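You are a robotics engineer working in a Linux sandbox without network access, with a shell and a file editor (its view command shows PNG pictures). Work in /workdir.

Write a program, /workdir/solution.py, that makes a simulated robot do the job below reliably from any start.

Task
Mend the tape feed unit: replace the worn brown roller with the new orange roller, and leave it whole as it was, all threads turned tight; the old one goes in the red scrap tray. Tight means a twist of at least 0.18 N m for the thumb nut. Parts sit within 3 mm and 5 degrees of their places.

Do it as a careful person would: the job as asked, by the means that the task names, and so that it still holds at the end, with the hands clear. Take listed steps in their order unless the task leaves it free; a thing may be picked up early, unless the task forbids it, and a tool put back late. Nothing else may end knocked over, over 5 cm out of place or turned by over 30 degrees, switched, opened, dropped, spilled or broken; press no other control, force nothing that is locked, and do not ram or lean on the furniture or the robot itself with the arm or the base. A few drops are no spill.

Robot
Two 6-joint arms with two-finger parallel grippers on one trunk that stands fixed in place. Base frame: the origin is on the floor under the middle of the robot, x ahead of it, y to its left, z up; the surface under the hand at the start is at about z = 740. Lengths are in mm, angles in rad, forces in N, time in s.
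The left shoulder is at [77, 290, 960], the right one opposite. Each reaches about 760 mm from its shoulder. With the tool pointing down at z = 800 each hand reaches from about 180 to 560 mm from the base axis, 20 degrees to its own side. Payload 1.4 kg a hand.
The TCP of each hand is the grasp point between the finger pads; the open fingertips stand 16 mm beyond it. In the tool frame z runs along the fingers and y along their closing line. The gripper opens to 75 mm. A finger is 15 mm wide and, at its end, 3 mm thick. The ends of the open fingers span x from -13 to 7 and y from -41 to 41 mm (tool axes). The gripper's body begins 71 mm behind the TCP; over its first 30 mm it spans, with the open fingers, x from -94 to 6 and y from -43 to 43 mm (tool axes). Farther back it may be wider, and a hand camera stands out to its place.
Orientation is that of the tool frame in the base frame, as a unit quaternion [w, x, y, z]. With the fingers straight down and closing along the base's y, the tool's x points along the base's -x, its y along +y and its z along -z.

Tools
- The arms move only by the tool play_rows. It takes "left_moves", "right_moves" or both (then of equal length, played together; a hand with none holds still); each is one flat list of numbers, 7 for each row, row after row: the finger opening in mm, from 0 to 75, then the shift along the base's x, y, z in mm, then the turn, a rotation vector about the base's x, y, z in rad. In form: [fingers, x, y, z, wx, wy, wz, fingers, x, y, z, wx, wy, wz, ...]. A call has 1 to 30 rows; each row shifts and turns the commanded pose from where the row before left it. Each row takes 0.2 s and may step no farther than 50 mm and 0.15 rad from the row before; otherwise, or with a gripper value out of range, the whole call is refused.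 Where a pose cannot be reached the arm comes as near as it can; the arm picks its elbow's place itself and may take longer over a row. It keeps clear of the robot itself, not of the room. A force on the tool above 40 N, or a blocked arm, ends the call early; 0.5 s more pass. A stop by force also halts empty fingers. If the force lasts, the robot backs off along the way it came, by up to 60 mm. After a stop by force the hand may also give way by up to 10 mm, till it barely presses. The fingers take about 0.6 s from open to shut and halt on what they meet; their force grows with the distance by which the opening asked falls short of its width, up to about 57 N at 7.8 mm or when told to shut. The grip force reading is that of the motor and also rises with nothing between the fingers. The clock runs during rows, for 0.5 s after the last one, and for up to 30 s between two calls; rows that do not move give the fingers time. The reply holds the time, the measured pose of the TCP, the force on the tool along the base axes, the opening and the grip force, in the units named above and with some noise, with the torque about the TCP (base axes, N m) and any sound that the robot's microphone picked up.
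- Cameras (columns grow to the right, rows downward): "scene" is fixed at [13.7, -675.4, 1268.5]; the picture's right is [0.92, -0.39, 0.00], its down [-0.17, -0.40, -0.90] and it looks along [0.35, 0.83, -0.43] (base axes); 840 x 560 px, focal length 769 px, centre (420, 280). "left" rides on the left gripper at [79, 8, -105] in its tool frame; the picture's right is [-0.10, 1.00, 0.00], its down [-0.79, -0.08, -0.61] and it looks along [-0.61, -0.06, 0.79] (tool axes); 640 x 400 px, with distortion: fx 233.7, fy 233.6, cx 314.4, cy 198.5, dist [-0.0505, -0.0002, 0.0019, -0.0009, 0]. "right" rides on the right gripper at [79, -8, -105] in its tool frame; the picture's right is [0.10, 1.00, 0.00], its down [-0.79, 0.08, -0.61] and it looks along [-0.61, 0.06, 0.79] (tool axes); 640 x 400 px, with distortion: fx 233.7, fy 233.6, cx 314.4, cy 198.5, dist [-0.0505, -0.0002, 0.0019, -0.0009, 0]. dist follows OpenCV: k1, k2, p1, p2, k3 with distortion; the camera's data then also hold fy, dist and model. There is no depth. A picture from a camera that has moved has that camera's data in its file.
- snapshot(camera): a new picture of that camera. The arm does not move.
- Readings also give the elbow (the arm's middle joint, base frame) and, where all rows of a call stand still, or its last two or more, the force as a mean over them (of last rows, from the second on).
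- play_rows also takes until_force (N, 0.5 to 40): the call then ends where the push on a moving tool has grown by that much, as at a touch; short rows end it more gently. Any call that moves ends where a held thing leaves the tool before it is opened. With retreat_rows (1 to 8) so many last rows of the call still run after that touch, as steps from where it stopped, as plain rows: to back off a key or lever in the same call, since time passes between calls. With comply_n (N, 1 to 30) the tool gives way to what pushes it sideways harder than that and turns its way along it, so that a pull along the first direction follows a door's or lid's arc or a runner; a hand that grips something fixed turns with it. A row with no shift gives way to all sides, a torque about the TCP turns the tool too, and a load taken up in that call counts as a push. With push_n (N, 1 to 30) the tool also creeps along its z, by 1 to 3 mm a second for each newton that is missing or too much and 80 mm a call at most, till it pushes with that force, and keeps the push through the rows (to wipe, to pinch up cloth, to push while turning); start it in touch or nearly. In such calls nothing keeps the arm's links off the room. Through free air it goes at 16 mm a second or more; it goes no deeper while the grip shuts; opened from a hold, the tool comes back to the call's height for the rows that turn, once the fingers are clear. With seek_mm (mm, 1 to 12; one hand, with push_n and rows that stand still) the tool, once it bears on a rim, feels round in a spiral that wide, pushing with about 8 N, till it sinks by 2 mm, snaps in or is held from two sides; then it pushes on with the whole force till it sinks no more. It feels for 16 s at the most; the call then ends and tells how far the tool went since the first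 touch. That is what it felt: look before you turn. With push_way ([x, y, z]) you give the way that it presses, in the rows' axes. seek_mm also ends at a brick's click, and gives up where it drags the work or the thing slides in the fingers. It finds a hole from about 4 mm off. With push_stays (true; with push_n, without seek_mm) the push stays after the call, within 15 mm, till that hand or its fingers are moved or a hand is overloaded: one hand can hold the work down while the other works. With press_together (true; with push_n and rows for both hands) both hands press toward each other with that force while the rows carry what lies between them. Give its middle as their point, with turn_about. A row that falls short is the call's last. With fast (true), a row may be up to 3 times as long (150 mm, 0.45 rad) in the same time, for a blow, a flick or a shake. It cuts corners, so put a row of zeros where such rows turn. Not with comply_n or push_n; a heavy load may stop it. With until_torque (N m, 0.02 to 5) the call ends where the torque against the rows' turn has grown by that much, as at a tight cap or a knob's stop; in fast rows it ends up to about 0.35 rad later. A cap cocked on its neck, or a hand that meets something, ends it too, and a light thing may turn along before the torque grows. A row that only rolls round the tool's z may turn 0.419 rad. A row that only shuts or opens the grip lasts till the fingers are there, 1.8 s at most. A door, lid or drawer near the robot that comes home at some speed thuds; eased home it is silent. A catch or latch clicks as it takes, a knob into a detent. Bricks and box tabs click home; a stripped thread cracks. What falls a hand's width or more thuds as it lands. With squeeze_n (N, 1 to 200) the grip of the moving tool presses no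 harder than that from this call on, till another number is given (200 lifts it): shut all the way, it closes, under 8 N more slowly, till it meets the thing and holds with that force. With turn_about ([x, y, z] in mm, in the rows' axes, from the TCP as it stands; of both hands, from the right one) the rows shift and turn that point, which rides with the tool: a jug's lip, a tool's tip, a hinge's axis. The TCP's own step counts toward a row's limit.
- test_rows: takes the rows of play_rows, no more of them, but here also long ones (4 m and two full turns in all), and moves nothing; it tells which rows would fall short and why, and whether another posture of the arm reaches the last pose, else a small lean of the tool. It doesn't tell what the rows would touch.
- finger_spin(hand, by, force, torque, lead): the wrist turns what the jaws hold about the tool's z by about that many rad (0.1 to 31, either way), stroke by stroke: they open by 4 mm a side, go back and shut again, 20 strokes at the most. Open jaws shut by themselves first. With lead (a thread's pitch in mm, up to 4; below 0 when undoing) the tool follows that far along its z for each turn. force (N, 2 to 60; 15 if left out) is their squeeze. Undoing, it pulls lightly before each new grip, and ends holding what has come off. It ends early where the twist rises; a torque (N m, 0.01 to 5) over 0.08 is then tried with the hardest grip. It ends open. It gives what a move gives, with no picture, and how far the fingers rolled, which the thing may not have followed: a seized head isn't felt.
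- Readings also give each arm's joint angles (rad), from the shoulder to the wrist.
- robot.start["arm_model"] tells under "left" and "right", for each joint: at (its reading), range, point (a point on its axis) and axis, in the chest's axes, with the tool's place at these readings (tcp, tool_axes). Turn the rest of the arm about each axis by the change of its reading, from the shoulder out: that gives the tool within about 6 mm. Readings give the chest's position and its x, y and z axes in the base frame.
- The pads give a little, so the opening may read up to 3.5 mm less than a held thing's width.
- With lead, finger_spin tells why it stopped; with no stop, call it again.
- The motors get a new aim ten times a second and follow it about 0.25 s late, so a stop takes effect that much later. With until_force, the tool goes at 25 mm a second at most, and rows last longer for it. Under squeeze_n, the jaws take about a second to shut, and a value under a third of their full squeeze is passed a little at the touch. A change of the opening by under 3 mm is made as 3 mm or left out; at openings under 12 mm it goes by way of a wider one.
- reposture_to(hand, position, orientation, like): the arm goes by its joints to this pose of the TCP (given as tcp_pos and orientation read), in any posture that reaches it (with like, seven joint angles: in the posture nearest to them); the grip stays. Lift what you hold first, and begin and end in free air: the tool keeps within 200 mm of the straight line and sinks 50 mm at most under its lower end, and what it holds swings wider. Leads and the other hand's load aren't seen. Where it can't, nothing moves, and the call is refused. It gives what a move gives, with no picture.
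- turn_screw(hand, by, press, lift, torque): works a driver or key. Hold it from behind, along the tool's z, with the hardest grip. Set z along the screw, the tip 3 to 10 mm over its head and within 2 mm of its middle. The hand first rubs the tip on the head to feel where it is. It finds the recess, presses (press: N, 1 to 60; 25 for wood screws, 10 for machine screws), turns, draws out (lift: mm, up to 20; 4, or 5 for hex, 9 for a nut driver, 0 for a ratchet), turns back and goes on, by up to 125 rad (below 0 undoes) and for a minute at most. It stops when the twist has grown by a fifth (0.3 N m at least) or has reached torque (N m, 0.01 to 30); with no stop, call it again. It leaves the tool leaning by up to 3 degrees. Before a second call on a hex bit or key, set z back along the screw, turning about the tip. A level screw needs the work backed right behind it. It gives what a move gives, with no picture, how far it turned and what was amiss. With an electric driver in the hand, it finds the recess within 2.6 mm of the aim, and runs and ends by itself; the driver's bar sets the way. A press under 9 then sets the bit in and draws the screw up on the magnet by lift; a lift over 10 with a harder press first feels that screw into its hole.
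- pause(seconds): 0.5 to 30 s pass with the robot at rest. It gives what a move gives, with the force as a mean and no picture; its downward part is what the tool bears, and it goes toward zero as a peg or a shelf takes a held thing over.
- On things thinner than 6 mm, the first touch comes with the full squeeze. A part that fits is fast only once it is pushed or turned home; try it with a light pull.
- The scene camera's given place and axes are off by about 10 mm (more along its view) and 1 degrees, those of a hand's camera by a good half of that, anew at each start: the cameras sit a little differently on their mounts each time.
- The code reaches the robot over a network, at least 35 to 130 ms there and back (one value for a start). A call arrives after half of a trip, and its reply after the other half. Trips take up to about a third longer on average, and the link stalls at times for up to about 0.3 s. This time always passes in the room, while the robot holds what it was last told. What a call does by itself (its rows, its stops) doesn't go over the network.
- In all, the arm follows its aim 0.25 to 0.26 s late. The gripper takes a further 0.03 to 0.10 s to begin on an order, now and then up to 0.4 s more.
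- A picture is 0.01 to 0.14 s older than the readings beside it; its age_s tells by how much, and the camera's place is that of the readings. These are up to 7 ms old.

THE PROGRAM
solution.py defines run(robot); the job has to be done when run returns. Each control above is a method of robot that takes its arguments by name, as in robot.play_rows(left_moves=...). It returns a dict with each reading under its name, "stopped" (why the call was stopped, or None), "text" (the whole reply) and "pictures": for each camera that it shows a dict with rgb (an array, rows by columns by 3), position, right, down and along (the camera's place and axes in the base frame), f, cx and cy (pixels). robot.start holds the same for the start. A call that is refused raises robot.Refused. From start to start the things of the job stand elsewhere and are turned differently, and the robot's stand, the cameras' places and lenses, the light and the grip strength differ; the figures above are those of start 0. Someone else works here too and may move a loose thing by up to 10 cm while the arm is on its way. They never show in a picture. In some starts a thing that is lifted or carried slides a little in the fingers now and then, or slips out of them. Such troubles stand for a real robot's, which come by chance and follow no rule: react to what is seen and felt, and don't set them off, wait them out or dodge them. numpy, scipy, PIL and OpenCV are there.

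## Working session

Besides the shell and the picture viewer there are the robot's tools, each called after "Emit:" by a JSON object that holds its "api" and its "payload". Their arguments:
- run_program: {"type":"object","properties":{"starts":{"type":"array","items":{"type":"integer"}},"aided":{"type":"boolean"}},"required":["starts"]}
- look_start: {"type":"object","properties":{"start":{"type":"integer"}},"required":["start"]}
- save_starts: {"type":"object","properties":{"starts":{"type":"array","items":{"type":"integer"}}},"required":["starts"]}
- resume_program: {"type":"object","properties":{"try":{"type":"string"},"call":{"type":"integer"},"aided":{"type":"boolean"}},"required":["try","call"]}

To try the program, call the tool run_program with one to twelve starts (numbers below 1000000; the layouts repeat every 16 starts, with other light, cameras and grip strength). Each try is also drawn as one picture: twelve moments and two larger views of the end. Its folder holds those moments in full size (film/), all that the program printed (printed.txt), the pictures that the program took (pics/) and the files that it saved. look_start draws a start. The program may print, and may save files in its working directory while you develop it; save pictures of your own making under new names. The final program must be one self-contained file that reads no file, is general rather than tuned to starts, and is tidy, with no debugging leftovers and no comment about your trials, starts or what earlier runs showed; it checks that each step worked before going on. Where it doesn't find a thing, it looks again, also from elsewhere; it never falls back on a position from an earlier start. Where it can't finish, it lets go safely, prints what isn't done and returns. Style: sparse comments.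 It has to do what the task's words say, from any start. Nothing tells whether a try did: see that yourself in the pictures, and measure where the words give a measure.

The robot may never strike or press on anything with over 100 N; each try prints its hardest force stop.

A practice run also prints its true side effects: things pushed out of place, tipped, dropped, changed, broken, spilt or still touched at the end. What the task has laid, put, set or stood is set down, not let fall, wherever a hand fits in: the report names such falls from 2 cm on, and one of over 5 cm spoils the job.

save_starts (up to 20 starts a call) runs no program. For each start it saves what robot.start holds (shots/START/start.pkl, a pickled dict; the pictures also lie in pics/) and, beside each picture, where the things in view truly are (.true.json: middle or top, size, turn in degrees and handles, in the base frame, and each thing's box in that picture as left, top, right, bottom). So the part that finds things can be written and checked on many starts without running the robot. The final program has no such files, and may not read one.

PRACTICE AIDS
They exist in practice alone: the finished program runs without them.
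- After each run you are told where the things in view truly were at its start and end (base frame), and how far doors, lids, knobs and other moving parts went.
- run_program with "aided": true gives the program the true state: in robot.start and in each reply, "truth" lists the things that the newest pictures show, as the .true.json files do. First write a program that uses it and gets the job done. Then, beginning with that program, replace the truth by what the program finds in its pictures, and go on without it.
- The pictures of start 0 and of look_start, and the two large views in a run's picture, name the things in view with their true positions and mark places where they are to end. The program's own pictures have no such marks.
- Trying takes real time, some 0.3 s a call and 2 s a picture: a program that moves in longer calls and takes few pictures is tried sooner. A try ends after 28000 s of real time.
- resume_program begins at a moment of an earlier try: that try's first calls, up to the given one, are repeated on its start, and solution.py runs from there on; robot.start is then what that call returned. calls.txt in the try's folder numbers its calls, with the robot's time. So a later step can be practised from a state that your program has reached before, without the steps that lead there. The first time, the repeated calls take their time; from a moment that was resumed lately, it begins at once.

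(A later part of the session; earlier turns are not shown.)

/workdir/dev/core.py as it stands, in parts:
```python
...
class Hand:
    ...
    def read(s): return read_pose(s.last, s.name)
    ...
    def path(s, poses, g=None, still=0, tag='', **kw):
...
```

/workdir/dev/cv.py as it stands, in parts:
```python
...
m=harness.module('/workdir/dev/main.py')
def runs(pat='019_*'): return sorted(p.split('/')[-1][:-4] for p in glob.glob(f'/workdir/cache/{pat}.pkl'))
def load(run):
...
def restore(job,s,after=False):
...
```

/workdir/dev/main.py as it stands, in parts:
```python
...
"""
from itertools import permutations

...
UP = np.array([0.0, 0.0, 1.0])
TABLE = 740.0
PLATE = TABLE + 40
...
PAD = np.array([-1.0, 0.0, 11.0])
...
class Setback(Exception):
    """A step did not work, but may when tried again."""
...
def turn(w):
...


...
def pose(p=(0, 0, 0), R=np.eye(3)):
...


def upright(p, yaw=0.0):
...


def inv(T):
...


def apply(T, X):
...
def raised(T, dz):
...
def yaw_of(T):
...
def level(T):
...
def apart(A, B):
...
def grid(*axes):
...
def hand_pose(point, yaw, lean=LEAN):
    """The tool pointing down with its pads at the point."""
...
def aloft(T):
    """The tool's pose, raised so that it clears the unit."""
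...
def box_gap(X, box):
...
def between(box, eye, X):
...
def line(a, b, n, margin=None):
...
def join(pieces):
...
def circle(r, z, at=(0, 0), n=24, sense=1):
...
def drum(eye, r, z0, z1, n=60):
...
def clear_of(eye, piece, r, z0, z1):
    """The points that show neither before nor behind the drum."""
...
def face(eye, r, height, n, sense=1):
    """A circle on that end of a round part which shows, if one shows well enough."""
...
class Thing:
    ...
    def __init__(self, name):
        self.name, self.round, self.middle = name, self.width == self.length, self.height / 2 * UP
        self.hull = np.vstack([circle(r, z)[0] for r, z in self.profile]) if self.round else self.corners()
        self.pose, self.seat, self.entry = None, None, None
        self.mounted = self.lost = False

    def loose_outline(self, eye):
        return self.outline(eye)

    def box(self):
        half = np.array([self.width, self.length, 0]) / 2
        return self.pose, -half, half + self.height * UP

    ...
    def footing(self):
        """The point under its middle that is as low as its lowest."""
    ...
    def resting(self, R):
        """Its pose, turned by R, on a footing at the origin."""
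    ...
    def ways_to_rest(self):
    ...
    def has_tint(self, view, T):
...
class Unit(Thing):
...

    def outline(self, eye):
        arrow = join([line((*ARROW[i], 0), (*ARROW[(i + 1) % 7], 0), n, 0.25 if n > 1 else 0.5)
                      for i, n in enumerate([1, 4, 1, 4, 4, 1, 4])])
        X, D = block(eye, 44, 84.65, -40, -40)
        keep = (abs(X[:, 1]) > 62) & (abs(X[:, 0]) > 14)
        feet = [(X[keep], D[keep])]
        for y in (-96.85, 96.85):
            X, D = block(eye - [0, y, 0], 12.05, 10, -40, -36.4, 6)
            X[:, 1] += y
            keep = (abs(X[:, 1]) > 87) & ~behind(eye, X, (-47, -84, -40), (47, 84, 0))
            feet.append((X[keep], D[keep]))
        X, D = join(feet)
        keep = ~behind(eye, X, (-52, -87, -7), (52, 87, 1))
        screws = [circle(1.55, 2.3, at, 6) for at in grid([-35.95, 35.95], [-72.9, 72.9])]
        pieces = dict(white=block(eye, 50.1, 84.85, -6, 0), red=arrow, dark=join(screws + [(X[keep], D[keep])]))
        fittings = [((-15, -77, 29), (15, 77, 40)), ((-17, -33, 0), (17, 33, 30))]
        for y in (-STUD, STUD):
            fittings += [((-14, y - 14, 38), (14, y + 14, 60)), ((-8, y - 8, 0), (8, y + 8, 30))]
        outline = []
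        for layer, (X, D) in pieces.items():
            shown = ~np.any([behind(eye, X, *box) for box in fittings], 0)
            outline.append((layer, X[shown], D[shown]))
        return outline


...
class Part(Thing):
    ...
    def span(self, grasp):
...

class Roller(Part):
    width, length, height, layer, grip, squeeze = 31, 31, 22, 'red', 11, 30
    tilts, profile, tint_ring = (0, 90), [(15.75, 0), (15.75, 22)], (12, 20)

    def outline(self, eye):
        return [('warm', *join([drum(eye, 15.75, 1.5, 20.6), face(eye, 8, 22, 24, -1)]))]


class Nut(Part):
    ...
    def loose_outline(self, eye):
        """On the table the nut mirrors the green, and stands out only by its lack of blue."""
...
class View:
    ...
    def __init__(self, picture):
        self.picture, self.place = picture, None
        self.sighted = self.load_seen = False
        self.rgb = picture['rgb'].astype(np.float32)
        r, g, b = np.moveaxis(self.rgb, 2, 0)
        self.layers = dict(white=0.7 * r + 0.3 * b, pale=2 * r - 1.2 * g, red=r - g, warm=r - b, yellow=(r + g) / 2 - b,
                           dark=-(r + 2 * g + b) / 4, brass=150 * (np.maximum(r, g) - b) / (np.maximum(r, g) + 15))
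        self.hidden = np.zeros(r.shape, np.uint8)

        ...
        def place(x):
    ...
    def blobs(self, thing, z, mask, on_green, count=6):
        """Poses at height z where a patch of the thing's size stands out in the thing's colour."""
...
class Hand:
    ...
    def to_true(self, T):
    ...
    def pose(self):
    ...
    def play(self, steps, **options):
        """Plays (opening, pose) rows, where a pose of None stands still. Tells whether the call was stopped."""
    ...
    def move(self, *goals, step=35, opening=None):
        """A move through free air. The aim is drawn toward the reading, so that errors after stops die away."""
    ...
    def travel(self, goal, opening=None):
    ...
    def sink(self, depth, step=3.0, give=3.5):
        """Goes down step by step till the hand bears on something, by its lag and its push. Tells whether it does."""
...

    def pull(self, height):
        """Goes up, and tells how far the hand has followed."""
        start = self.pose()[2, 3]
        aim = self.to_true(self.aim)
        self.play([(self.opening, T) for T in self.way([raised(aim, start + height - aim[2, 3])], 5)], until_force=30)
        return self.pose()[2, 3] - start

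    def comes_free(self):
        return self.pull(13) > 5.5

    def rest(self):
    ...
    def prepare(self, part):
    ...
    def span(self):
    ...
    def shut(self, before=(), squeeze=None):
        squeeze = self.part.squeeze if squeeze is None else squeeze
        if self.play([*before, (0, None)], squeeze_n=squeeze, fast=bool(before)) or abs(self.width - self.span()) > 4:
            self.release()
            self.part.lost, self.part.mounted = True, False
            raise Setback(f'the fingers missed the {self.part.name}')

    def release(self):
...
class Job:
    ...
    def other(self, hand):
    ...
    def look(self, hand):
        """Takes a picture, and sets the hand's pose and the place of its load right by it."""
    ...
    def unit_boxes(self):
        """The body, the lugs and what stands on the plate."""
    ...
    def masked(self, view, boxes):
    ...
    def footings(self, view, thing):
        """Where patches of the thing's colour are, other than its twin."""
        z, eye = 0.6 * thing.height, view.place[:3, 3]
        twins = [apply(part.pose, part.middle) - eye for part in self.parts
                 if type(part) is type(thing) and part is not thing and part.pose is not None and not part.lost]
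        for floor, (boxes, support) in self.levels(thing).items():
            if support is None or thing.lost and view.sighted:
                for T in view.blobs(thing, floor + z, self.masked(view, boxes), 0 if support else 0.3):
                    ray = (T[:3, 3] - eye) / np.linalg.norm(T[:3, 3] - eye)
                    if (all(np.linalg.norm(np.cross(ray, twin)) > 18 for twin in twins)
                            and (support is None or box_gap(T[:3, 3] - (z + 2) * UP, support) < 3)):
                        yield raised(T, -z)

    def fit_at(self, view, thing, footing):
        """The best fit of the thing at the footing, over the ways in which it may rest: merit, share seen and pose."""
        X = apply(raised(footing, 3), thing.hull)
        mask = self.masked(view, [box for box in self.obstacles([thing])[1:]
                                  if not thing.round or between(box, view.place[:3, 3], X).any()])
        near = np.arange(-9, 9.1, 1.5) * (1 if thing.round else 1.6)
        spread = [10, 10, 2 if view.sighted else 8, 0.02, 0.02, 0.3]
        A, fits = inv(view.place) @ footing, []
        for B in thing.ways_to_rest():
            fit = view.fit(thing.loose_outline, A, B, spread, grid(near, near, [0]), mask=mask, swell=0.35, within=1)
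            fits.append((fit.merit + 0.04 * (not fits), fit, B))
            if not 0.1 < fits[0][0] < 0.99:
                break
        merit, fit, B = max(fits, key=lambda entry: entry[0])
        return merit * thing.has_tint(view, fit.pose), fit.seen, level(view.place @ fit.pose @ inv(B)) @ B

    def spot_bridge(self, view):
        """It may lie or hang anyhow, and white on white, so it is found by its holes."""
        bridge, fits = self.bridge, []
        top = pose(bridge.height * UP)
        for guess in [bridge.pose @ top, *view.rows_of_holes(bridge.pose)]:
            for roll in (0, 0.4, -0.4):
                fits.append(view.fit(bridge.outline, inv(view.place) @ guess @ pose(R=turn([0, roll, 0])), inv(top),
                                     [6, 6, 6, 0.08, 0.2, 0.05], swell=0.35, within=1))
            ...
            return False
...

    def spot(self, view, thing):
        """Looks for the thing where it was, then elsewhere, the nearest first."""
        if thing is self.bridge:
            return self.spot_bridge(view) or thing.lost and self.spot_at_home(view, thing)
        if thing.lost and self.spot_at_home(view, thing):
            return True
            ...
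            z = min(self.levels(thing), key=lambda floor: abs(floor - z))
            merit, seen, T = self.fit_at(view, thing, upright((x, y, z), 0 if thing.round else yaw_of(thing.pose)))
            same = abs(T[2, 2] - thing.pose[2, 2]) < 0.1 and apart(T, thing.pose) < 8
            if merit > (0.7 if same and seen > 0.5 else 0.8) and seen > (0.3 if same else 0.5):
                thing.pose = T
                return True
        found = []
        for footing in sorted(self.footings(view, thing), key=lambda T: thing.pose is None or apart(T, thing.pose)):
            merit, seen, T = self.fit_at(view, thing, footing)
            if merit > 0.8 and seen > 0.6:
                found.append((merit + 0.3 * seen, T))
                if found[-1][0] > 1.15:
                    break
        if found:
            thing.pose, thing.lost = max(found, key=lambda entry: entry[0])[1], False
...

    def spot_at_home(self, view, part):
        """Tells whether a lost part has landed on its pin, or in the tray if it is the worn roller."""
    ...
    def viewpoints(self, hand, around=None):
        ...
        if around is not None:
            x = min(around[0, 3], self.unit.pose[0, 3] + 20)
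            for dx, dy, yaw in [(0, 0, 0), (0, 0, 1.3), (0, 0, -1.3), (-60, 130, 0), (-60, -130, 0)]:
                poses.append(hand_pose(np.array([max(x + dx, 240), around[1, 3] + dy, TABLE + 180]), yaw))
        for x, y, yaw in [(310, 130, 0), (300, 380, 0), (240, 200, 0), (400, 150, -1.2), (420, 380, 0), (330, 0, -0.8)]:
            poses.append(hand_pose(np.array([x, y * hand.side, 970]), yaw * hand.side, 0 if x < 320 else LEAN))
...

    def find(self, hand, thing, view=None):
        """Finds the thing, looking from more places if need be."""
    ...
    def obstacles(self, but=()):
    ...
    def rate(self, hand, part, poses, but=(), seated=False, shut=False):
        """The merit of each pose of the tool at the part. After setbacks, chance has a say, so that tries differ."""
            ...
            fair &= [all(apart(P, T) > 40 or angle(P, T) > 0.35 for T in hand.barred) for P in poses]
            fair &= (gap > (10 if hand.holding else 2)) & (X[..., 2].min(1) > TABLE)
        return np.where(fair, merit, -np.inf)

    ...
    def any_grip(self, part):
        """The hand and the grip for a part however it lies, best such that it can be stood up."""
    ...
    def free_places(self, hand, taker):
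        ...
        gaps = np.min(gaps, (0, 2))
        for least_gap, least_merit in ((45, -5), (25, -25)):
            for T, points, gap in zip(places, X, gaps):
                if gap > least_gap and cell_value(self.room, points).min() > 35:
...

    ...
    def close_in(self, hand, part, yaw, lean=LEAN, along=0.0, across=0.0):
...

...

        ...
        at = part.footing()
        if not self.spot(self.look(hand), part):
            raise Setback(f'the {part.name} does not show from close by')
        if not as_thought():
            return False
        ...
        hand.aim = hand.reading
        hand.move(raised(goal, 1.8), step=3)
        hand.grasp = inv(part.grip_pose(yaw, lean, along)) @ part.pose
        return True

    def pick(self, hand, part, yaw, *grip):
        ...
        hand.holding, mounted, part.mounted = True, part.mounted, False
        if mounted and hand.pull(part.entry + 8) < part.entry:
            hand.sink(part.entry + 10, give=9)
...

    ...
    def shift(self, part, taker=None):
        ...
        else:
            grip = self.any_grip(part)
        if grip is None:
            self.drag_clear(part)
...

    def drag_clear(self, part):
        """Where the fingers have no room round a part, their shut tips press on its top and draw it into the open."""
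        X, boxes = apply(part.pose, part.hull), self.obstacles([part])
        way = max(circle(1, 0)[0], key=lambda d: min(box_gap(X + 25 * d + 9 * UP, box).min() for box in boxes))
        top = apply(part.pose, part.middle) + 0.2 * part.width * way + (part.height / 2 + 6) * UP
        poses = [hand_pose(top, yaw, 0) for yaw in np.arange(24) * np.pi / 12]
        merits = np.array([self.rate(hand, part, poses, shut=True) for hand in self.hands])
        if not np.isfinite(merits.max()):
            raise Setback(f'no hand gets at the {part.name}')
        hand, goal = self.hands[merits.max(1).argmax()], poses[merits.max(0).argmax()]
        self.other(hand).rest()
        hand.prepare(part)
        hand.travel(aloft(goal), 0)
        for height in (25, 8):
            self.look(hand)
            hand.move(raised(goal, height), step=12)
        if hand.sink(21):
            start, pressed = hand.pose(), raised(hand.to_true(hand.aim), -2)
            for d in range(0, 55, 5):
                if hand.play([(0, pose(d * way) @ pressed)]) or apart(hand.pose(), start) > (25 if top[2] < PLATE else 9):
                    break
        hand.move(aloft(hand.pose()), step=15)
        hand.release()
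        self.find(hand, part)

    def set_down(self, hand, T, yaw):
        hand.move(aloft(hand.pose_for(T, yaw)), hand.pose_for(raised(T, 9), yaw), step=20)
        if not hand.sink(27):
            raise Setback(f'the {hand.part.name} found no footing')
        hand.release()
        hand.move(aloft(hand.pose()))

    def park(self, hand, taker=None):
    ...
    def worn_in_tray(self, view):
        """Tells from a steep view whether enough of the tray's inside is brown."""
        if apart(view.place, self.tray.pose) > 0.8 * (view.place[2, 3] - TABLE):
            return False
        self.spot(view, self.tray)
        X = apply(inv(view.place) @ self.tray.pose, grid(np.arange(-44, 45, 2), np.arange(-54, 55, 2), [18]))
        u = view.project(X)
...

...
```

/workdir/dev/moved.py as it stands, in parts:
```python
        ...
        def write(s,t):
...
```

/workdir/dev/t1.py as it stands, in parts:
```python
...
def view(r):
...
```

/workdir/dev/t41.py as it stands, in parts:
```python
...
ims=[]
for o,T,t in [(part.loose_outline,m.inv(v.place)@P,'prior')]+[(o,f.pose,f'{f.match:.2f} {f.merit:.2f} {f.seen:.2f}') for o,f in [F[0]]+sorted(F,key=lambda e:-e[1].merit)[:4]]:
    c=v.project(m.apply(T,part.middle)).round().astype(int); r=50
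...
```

```bash
cd /workdir/dev; cp main.py main_025.py; python - <<'E'
s=open('main.py').read()
def rep(a,b,n=1):
    global s
    assert s.count(a)==n,(s.count(a),a)
    s=s.replace(a,b)
# outlines
rep("""    def loose_outline(self, eye):
        return self.outline(eye)
""","""    def loose_outlines(self):
        return [self.outline]
""")
rep("""    def outline(self, eye):
        return [('warm', *join([drum(eye, 15.75, 1.5, 20.6), face(eye, 8, 22, 24, -1)]))]
""","""    def outline(self, eye, layer='warm'):
        return [(layer, *join([drum(eye, 15.75, 1.5, 20.6), face(eye, 8, 22, 24, -1)]))]

    def loose_outlines(self):
        return [self.outline, lambda eye: self.outline(eye, 'ruddy')]
""")
rep("""    def loose_outline(self, eye):
        \"\"\"On the table the nut mirrors the green, and stands out only by its lack of blue.\"\"\"
        head, collar = (12.55, 5.4, 15.8), (7, 0, 5.4)
        shape = join([clear_of(eye, drum(eye, *head), *collar), clear_of(eye, drum(eye, *collar, 36), *head)])
        return [('brass', *shape), ('dark', *face(eye, 3.1, 16, 32))]
""","""    def whole_outline(self, eye):
        \"\"\"On the table the nut mirrors the green, and stands out only by its lack of blue.\"\"\"
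        head, collar = (12.55, 5.4, 15.8), (7, 0, 5.4)
        shape = join([clear_of(eye, drum(eye, *head), *collar), clear_of(eye, drum(eye, *collar, 36), *head)])
        return [('brass', *shape), ('dark', *face(eye, 3.1, 16, 32))]

    def loose_outlines(self):
        return [self.whole_outline]
""")
rep("""        self.layers = dict(white=0.7 * r + 0.3 * b, pale=2 * r - 1.2 * g, red=r - g, warm=r - b, yellow=(r + g) / 2 - b,
                           dark=-(r + 2 * g + b) / 4, brass=150 * (np.maximum(r, g) - b) / (np.maximum(r, g) + 15))
""","""        self.layers = dict(white=0.7 * r + 0.3 * b, pale=2 * r - 1.2 * g, dark=-(r + 2 * g + b) / 4, red=r - g,
                           ruddy=60 * np.arcsinh((r - g) / 40), warm=r - b, yellow=(r + g) / 2 - b,
                           brass=150 * (np.maximum(r, g) - b) / (np.maximum(r, g) + 15))
""")
rep("""class Roller(Part):""","""class BridgeOnEdge(Thing):
    width, length, height, layer = 8, 140, 26, 'white'

    def outline(self, eye):
        return [('pale', *join([line((x, -15 * x, 26), (x, 15 * x, 26), 25) for x in (-4, 4)]))]


class Roller(Part):""")
a=s.index("    def fit_at(self"); b=s.index("    def spot_bridge(self")
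s=s[:a]+'''    def fits_at(self, view, thing, footing):
        """Fits of the thing at the footing, each the best of the ways in which it may rest: merit, share seen, pose."""
        X = apply(raised(footing, 3), thing.hull)
        boxes = [box for box in self.obstacles([thing])[1:] if not thing.round or between(box, view.place[:3, 3], X).any()]
        near = np.arange(-9, 9.1, 1.5) * (1 if thing.round else 1.6)
        spread = [10, 10, 2 if view.sighted else 8, 0.02, 0.02, 0.3]
        for hiding, outline in product([boxes, []] if boxes else [[]], thing.loose_outlines()):
            A, mask, fits = inv(view.place) @ footing, self.masked(view, hiding), []
            for B in thing.ways_to_rest():
                fit = view.fit(outline, A, B, spread, grid(near, near, [0]), mask=mask, swell=0.35, within=1)
                fits.append((fit.merit + 0.04 * (not fits), fit, B))
                if not 0.1 < fits[0][0] < 0.99:
                    break
            merit, fit, B = max(fits, key=lambda entry: entry[0])
            if not thing.has_tint(view, fit.pose):
                return
            yield merit, fit.seen, level(view.place @ fit.pose @ inv(B)) @ B

'''+s[b:]
rep("from itertools import permutations","from itertools import permutations, product")
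rep("""    def spot(self, view, thing):
""","""    def spot_bridge_on_edge(self, view):
        bridge, rail = self.bridge, BridgeOnEdge('bridge')
        across = grid(np.arange(-4, 4.1), [0], [0])
        for T in view.blobs(rail, TABLE + rail.height, self.masked(view, self.unit_boxes()), 0.6, 2):
            fit = view.fit(rail.outline, inv(view.place) @ raised(T, -rail.height), np.eye(4), [5, 0.1, 2, 0.01, 0.01, 0.1],
                           across, swell=0.5, within=1)
            if fit.match > 0.85 and fit.seen > 0.7 and apart(T, bridge.pose) < 240:
                bridge.pose, bridge.lost = level(view.place @ fit.pose) @ bridge.resting(turn([0, np.pi / 2, 0])), False
                return True
        return False

    def spot(self, view, thing):
""")
rep("""            return self.spot_bridge(view) or thing.lost and self.spot_at_home(view, thing)
""","""            return self.spot_bridge(view) or self.spot_bridge_on_edge(view) or thing.lost and self.spot_at_home(view, thing)
""")
rep("""            merit, seen, T = self.fit_at(view, thing, upright((x, y, z), 0 if thing.round else yaw_of(thing.pose)))
            same = abs(T[2, 2] - thing.pose[2, 2]) < 0.1 and apart(T, thing.pose) < 8
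            if merit > (0.7 if same and seen > 0.5 else 0.8) and seen > (0.3 if same else 0.5):
                thing.pose = T
                return True
""","""            for merit, seen, T in self.fits_at(view, thing, upright((x, y, z), 0 if thing.round else yaw_of(thing.pose))):
                same = abs(T[2, 2] - thing.pose[2, 2]) < 0.1 and apart(T, thing.pose) < 8
                if merit > (0.7 if same and seen > 0.5 else 0.8) and seen > (0.22 if same else 0.5):
                    thing.pose = T
                    return True
""")
rep("""            merit, seen, T = self.fit_at(view, thing, footing)
            if merit > 0.8 and seen > 0.6:
                found.append((merit + 0.3 * seen, T))
                if found[-1][0] > 1.15:
                    break
""","""            for merit, seen, T in self.fits_at(view, thing, footing):
                if merit > 0.8 and seen > 0.6:
                    found.append((merit + 0.3 * seen, T))
                    break
            if found and found[-1][0] > 1.15:
                break
""")
rep("""                    if (all(np.linalg.norm(np.cross(ray, twin)) > 18 for twin in twins)
""","""                    least = 18 if view.sighted else 0.09 * np.linalg.norm(T[:3, 3] - eye)
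                    if (all(np.linalg.norm(np.cross(ray, twin)) > least for twin in twins)
""")
rep("""            x = min(around[0, 3], self.unit.pose[0, 3] + 20)
            for dx, dy, yaw in [(0, 0, 0), (0, 0, 1.3), (0, 0, -1.3), (-60, 130, 0), (-60, -130, 0)]:
                poses.append(hand_pose(np.array([max(x + dx, 240), around[1, 3] + dy, TABLE + 180]), yaw))
""","""            x = min(around[0, 3], self.unit.pose[0, 3] + 20)
            for dx, dy, yaw in [(0, 0, 0), (30, 0, 1.7), (30, 0, -1.7), (-60, 130, 0), (-60, -130, 0), (60, 0, 1.7), (60, 0, -1.7)]:
                poses.append(hand_pose(np.array([max(x + dx, 240), around[1, 3] + dy, TABLE + 180]), yaw))
""")
rep("(X[..., 2].min(1) > TABLE)","(X[..., 2].min(1) > min(TABLE, part.footing()[2]))")
rep("""        for least_gap, least_merit in ((45, -5), (25, -25)):
""","""        for least_gap, least_merit in ((45, -5), (25, -25), (15, -np.inf)):
""")
rep("""        if not self.spot(self.look(hand), part):
            raise Setback(f'the {part.name} does not show from close by')
""","""        if not self.spot(self.look(hand), part) and not self.setbacks:
            raise Setback(f'the {part.name} does not show from close by')
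""")
rep("""        hand.move(raised(goal, 1.8), step=3)
""","""        hand.move(raised(goal, 1.8), step=3)
        if part.missed:
            hand.sink(12)
""")
rep("""        self.mounted = self.lost = False
""","""        self.mounted = self.lost = self.missed = False
""")
rep("""        if self.play([*before, (0, None)], squeeze_n=squeeze, fast=bool(before)) or abs(self.width - self.span()) > 4:
            self.release()
""","""        stopped = self.play([*before, (0, None)], squeeze_n=squeeze, fast=bool(before))
        self.part.missed = self.width < 5
        if stopped or abs(self.width - self.span()) > 4:
            self.release()
""")
rep("        if not hand.sink(27):\n","        if not hand.sink(apply(hand.pose(), PAD)[2] - TABLE + 15):\n")
rep("""        if apart(view.place, self.tray.pose) > 0.8 * (view.place[2, 3] - TABLE):
            return False
        self.spot(view, self.tray)
""","""        if apart(view.place, self.tray.pose) > 0.8 * (view.place[2, 3] - TABLE) or not self.spot(view, self.tray):
            return False
""")
rep("""    def pull(self, height):""","""    def pull(self, height, force):""")
rep("until_force=30)","until_force=force)")
rep("self.pull(13) > 5.5","self.pull(13, 22) > 5.5")
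rep("hand.pull(part.entry + 8)","hand.pull(part.entry + 8, 30)")
a=s.index("    def drag_clear(self"); b=s.index("    def set_down(self")
s=s[:a]+'''    def drag_clear(self, part):
        """Where the fingers have no room round a part, their shut tips draw it into the open. That also lays a bridge flat."""
        X, boxes = apply(part.pose, part.hull), self.obstacles([part])
        ways = circle(1, 0)[0] if part.round else apply(upright((0, 0, 0), yaw_of(part.pose)), [(1, 0, 0), (-1, 0, 0)])
        way = max(ways, key=lambda d: min(box_gap(X + 25 * d + 9 * UP, box).min() for box in boxes))
        middle = apply(part.pose, part.middle)
        top = middle + (((X - middle) @ way).max() / 2 - 3) * way + (X[:, 2].max() - middle[2] + 6) * UP
        poses = [hand_pose(top, yaw, 0) for yaw in np.arange(24) * np.pi / 12]
        merits = np.array([self.rate(hand, part, poses, shut=True) for hand in self.hands])
        if not np.isfinite(merits.max()):
            raise Setback(f'no hand gets at the {part.name}')
        hand, goal = self.hands[merits.max(1).argmax()], poses[merits.max(0).argmax()]
        self.other(hand).rest()
        hand.prepare(part)
        hand.travel(aloft(goal), 0)
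        for height in (25, 8):
            self.spot(self.look(hand), part)
            moved = apply(part.pose, part.middle) - middle
            if np.linalg.norm(moved) > 20:
                return
            hand.move(pose(moved + height * UP) @ goal, step=12)
        hand.sink(18)
        start, push, pressed = hand.pose(), hand.push, hand.to_true(hand.aim)
        for d in range(5, 55, 5):
            pressed = raised(pressed, np.clip(hand.push - push - 5, -4, 8) / 4)
            if hand.play([(0, pose(d * way) @ pressed)]) or apart(hand.pose(), start) > (25 if top[2] < PLATE else 9):
                break
        hand.move(aloft(hand.pose()), step=15)
        hand.release()
        self.find(hand, part)

'''+s[b:]
rep("""            grip = self.any_grip(part)
""","""            grip = self.any_grip(part) if part.round or part.pose[2, 2] > 0.5 else None
""")
open('main.py','w').write(s)
E
sed -i 's/part.loose_outline,/part.loose_outlines()[0],/' t41.py
cat > t43.py <<'E'
"""Re-runs spot on cached views: RUN:part:lo:hi"""
import sys,time; sys.path.insert(0,'/workdir/dev')
from cv import *
np.set_printoptions(precision=1,suppress=True,linewidth=200)
N=['orange roller','worn brown roller','bearing bridge','thumb nut','thumb nut']
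for a in sys.argv[1:]:
    r,k,lo,hi=a.split(':'); k=int(k); run=runs(r[:3]+'*start'+r[4:])[0]
    job,L,U0=load(run); part=job.parts[k]
    for s in L:
        if not int(lo)<=s['n']<=int(hi): continue
        h,v=restore(job,s,True); t0=time.time()
        ok=job.spot(v,part); T=m.inv(job.unit.pose)@part.pose; c=m.apply(T,part.middle)
        tr=[np.array(t['centre'])-U0 for t in s['truth'] or [] if t['name']==N[k]]
        print(r,s['n'],s['by'][:25],'sighted' if v.sighted else '',ok,*([c,'err',min((c-t for t in tr),key=np.linalg.norm) if tr else None,'tilt',np.degrees(np.arccos(min(1,T[2,2]))).round(),'yaw',np.degrees(m.yaw_of(T)).round(),part.mounted] if ok else []),f'{time.time()-t0:.1f}s')
E
python t43.py 025_69:2:112:160 025_67:1:122:140 025_78:0:148:190 025_66:0:174:183
```

```text
025_69 112 find<recover<attempt  False 0.6s
025_69 114 find<recover<attempt sighted False 0.7s
025_69 116 find<recover<attempt  False 0.6s
025_69 118 find<recover<attempt sighted True [-77.2 120.9 -26.9] err [-1.2 -0.6  0.1] tilt 90.0 yaw -41.0 False 0.6s
025_69 120 find<recover<attempt sighted True [-76.8 120.6 -27. ] err [-0.8 -0.9  0. ] tilt 90.0 yaw -41.0 False 0.6s
025_69 122 find<recover<attempt  True [-76.8  78.2 -27.1] err [ -0.8 -43.3  -0.1] tilt 90.0 yaw -41.0 False 0.6s
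025_69 124 find<recover<attempt sighted True [-79.1 118.  -27. ] err [-3.1 -3.5  0. ] tilt 90.0 yaw -41.0 False 0.6s
025_69 126 find<recover<attempt sighted True [-76.9 120.7 -27. ] err [-0.9 -0.8 -0. ] tilt 90.0 yaw -41.0 False 0.6s
025_69 128 find<recover<attempt  False 0.6s
025_69 130 find<recover<attempt sighted False 0.7s
025_69 133 find<recover<attempt sighted False 0.7s
025_69 135 find<recover<attempt  False 0.6s
025_69 137 find<recover<attempt sighted True [-72.4 126.1 -26.9] err [3.6 4.6 0.1] tilt 90.0 yaw -41.0 False 0.7s
025_69 139 find<recover<attempt  True [-79.9 136.1 -26.9] err [-3.9 14.6  0.1] tilt 90.0 yaw -40.0 False 0.7s
025_69 141 find<recover<attempt sighted True [-77.4 121.  -26.9] err [-1.4 -0.5  0.1] tilt 90.0 yaw -41.0 False 0.6s
025_69 143 find<recover<attempt  True [-83.3 127.  -27. ] err [-7.3  5.5  0. ] tilt 90.0 yaw -42.0 False 0.6s
025_69 145 find<recover<attempt  False 0.7s
025_69 147 find<recover<attempt  True [-84.9 133.6 -26.9] err [-8.9 12.1  0.1] tilt 90.0 yaw -41.0 False 0.7s
025_69 149 find<recover<attempt  True [-80.7 126.7 -27. ] err [-4.7  5.2  0. ] tilt 90.0 yaw -41.0 False 0.7s
025_69 151 find<recover<attempt  False 0.6s
025_69 153 find<recover<attempt sighted False 0.7s
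025_69 155 find<recover<attempt  True [-77.6 133.8 -26.9] err [-1.6 12.3  0.1] tilt 90.0 yaw -42.0 False 0.6s
025_67 122 find<recover<attempt  False 1.4s
025_67 124 find<recover<attempt  False 0.1s
025_67 126 find<recover<attempt  False 0.1s
025_67 128 find<recover<attempt  False 1.1s
025_67 130 find<recover<attempt  False 0.1s
025_67 132 find<recover<attempt sighted False 0.9s
025_67 134 find<recover<attempt  False 0.3s
025_67 136 find<recover<attempt  False 0.9s
025_67 138 find<recover<attempt  False 0.4s
025_67 140 find<recover<attempt  False 0.4s
025_78 150 find<recover<attempt sighted False 1.3s
025_78 152 find<recover<attempt sighted False 0.2s
025_78 154 find<recover<attempt sighted False 1.3s
025_78 156 find<recover<attempt sighted False 0.2s
025_78 158 find<recover<attempt  False 0.1s
025_78 160 find<recover<attempt  False 0.1s
025_78 162 find<recover<attempt  False 0.1s
025_78 164 find<recover<attempt sighted False 0.7s
025_78 166 find<recover<attempt  False 0.1s
025_78 168 find<recover<attempt sighted False 0.5s
025_78 170 find<recover<attempt  True [ 62.7  19.2 -32.6] err [ 2.7 10.7 -3.6] tilt 90.0 yaw -15.0 False 0.4s
025_78 173 find<recover<attempt sighted False 0.2s
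025_78 175 find<recover<attempt  False 0.1s
025_78 177 find<recover<attempt  False 0.2s
025_78 179 find<recover<attempt  False 0.1s
025_78 181 find<recover<attempt  False 0.1s
025_78 183 find<recover<attempt  False 0.1s
025_78 185 find<recover<attempt sighted False 0.2s
025_66 174 find<close_in<pick sighted False 0.4s
025_66 176 find<close_in<pick sighted True [-139.9  -47.9  -27.8] err [1.1 0.6 1.2] tilt 0.0 yaw 6.0 False 0.1s
025_66 178 close_in<pick<shift  True [-141.1  -48.8  -24.5] err [-0.1 -0.3  4.5] tilt 0.0 yaw 0.0 False 0.4s
025_66 181 find<close_in<pick sighted True [-137.6  -49.4  -29.2] err [ 3.4 -0.9 -0.2] tilt 0.0 yaw -1.0 False 0.2s
025_66 183 close_in<pick<shift  True [-138.4  -48.5  -26.3] err [ 2.6 -0.   2.7] tilt 0.0 yaw -11.0 False 0.2s
```

```bash
cd /workdir; ls; ls dev | head -100; wc -l dev/main.py; cat solution.py; cat dev/wrapper.py
```

```text
cache
dev
pics
runs
shots
solution.py
start0
view
S3.pkl
S3b.pkl
__pycache__
ba_fing.py
ba_unit.py
ba_unit2.py
cache.py
cache2.py
core.py
cv.py
drops.py
errm.py
exp.py
fing.pkl
harness.py
kin.py
kin2.py
lib.py
main.py
main_018.py
main_019.py
main_020b.py
main_023b.py
main_025.py
mont.py
moved.py
raw.py
shapes.py
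show.py
t1.py
t10.py
t11.py
t12.py
t13.py
t14.py
t2.py
t20.py
t21.py
t22.py
t23.py
t24.py
t25.py
t26.py
t27.py
t3.py
t30.py
t31.py
t32.py
t33.py
t34.py
t35.py
t36.py
t37.py
t38.py
t39.py
t4.py
t40.py
t41.py
t42.py
t43.py
t5.py
t6.py
t7.py
t8.py
t9.py
vis0.py
vis1.py
wrapper.py
1571 dev/main.py
import sys; sys.path.insert(0,'/workdir/dev')
import harness, drops
def run(robot): harness.go(robot,patch=drops.make({'thumb nut':.3,'bridge':.7,'worn roller':.3,'orange roller':.5}))
import sys; sys.path.insert(0,'/workdir/dev')
import harness
def run(robot): harness.go(robot)
```

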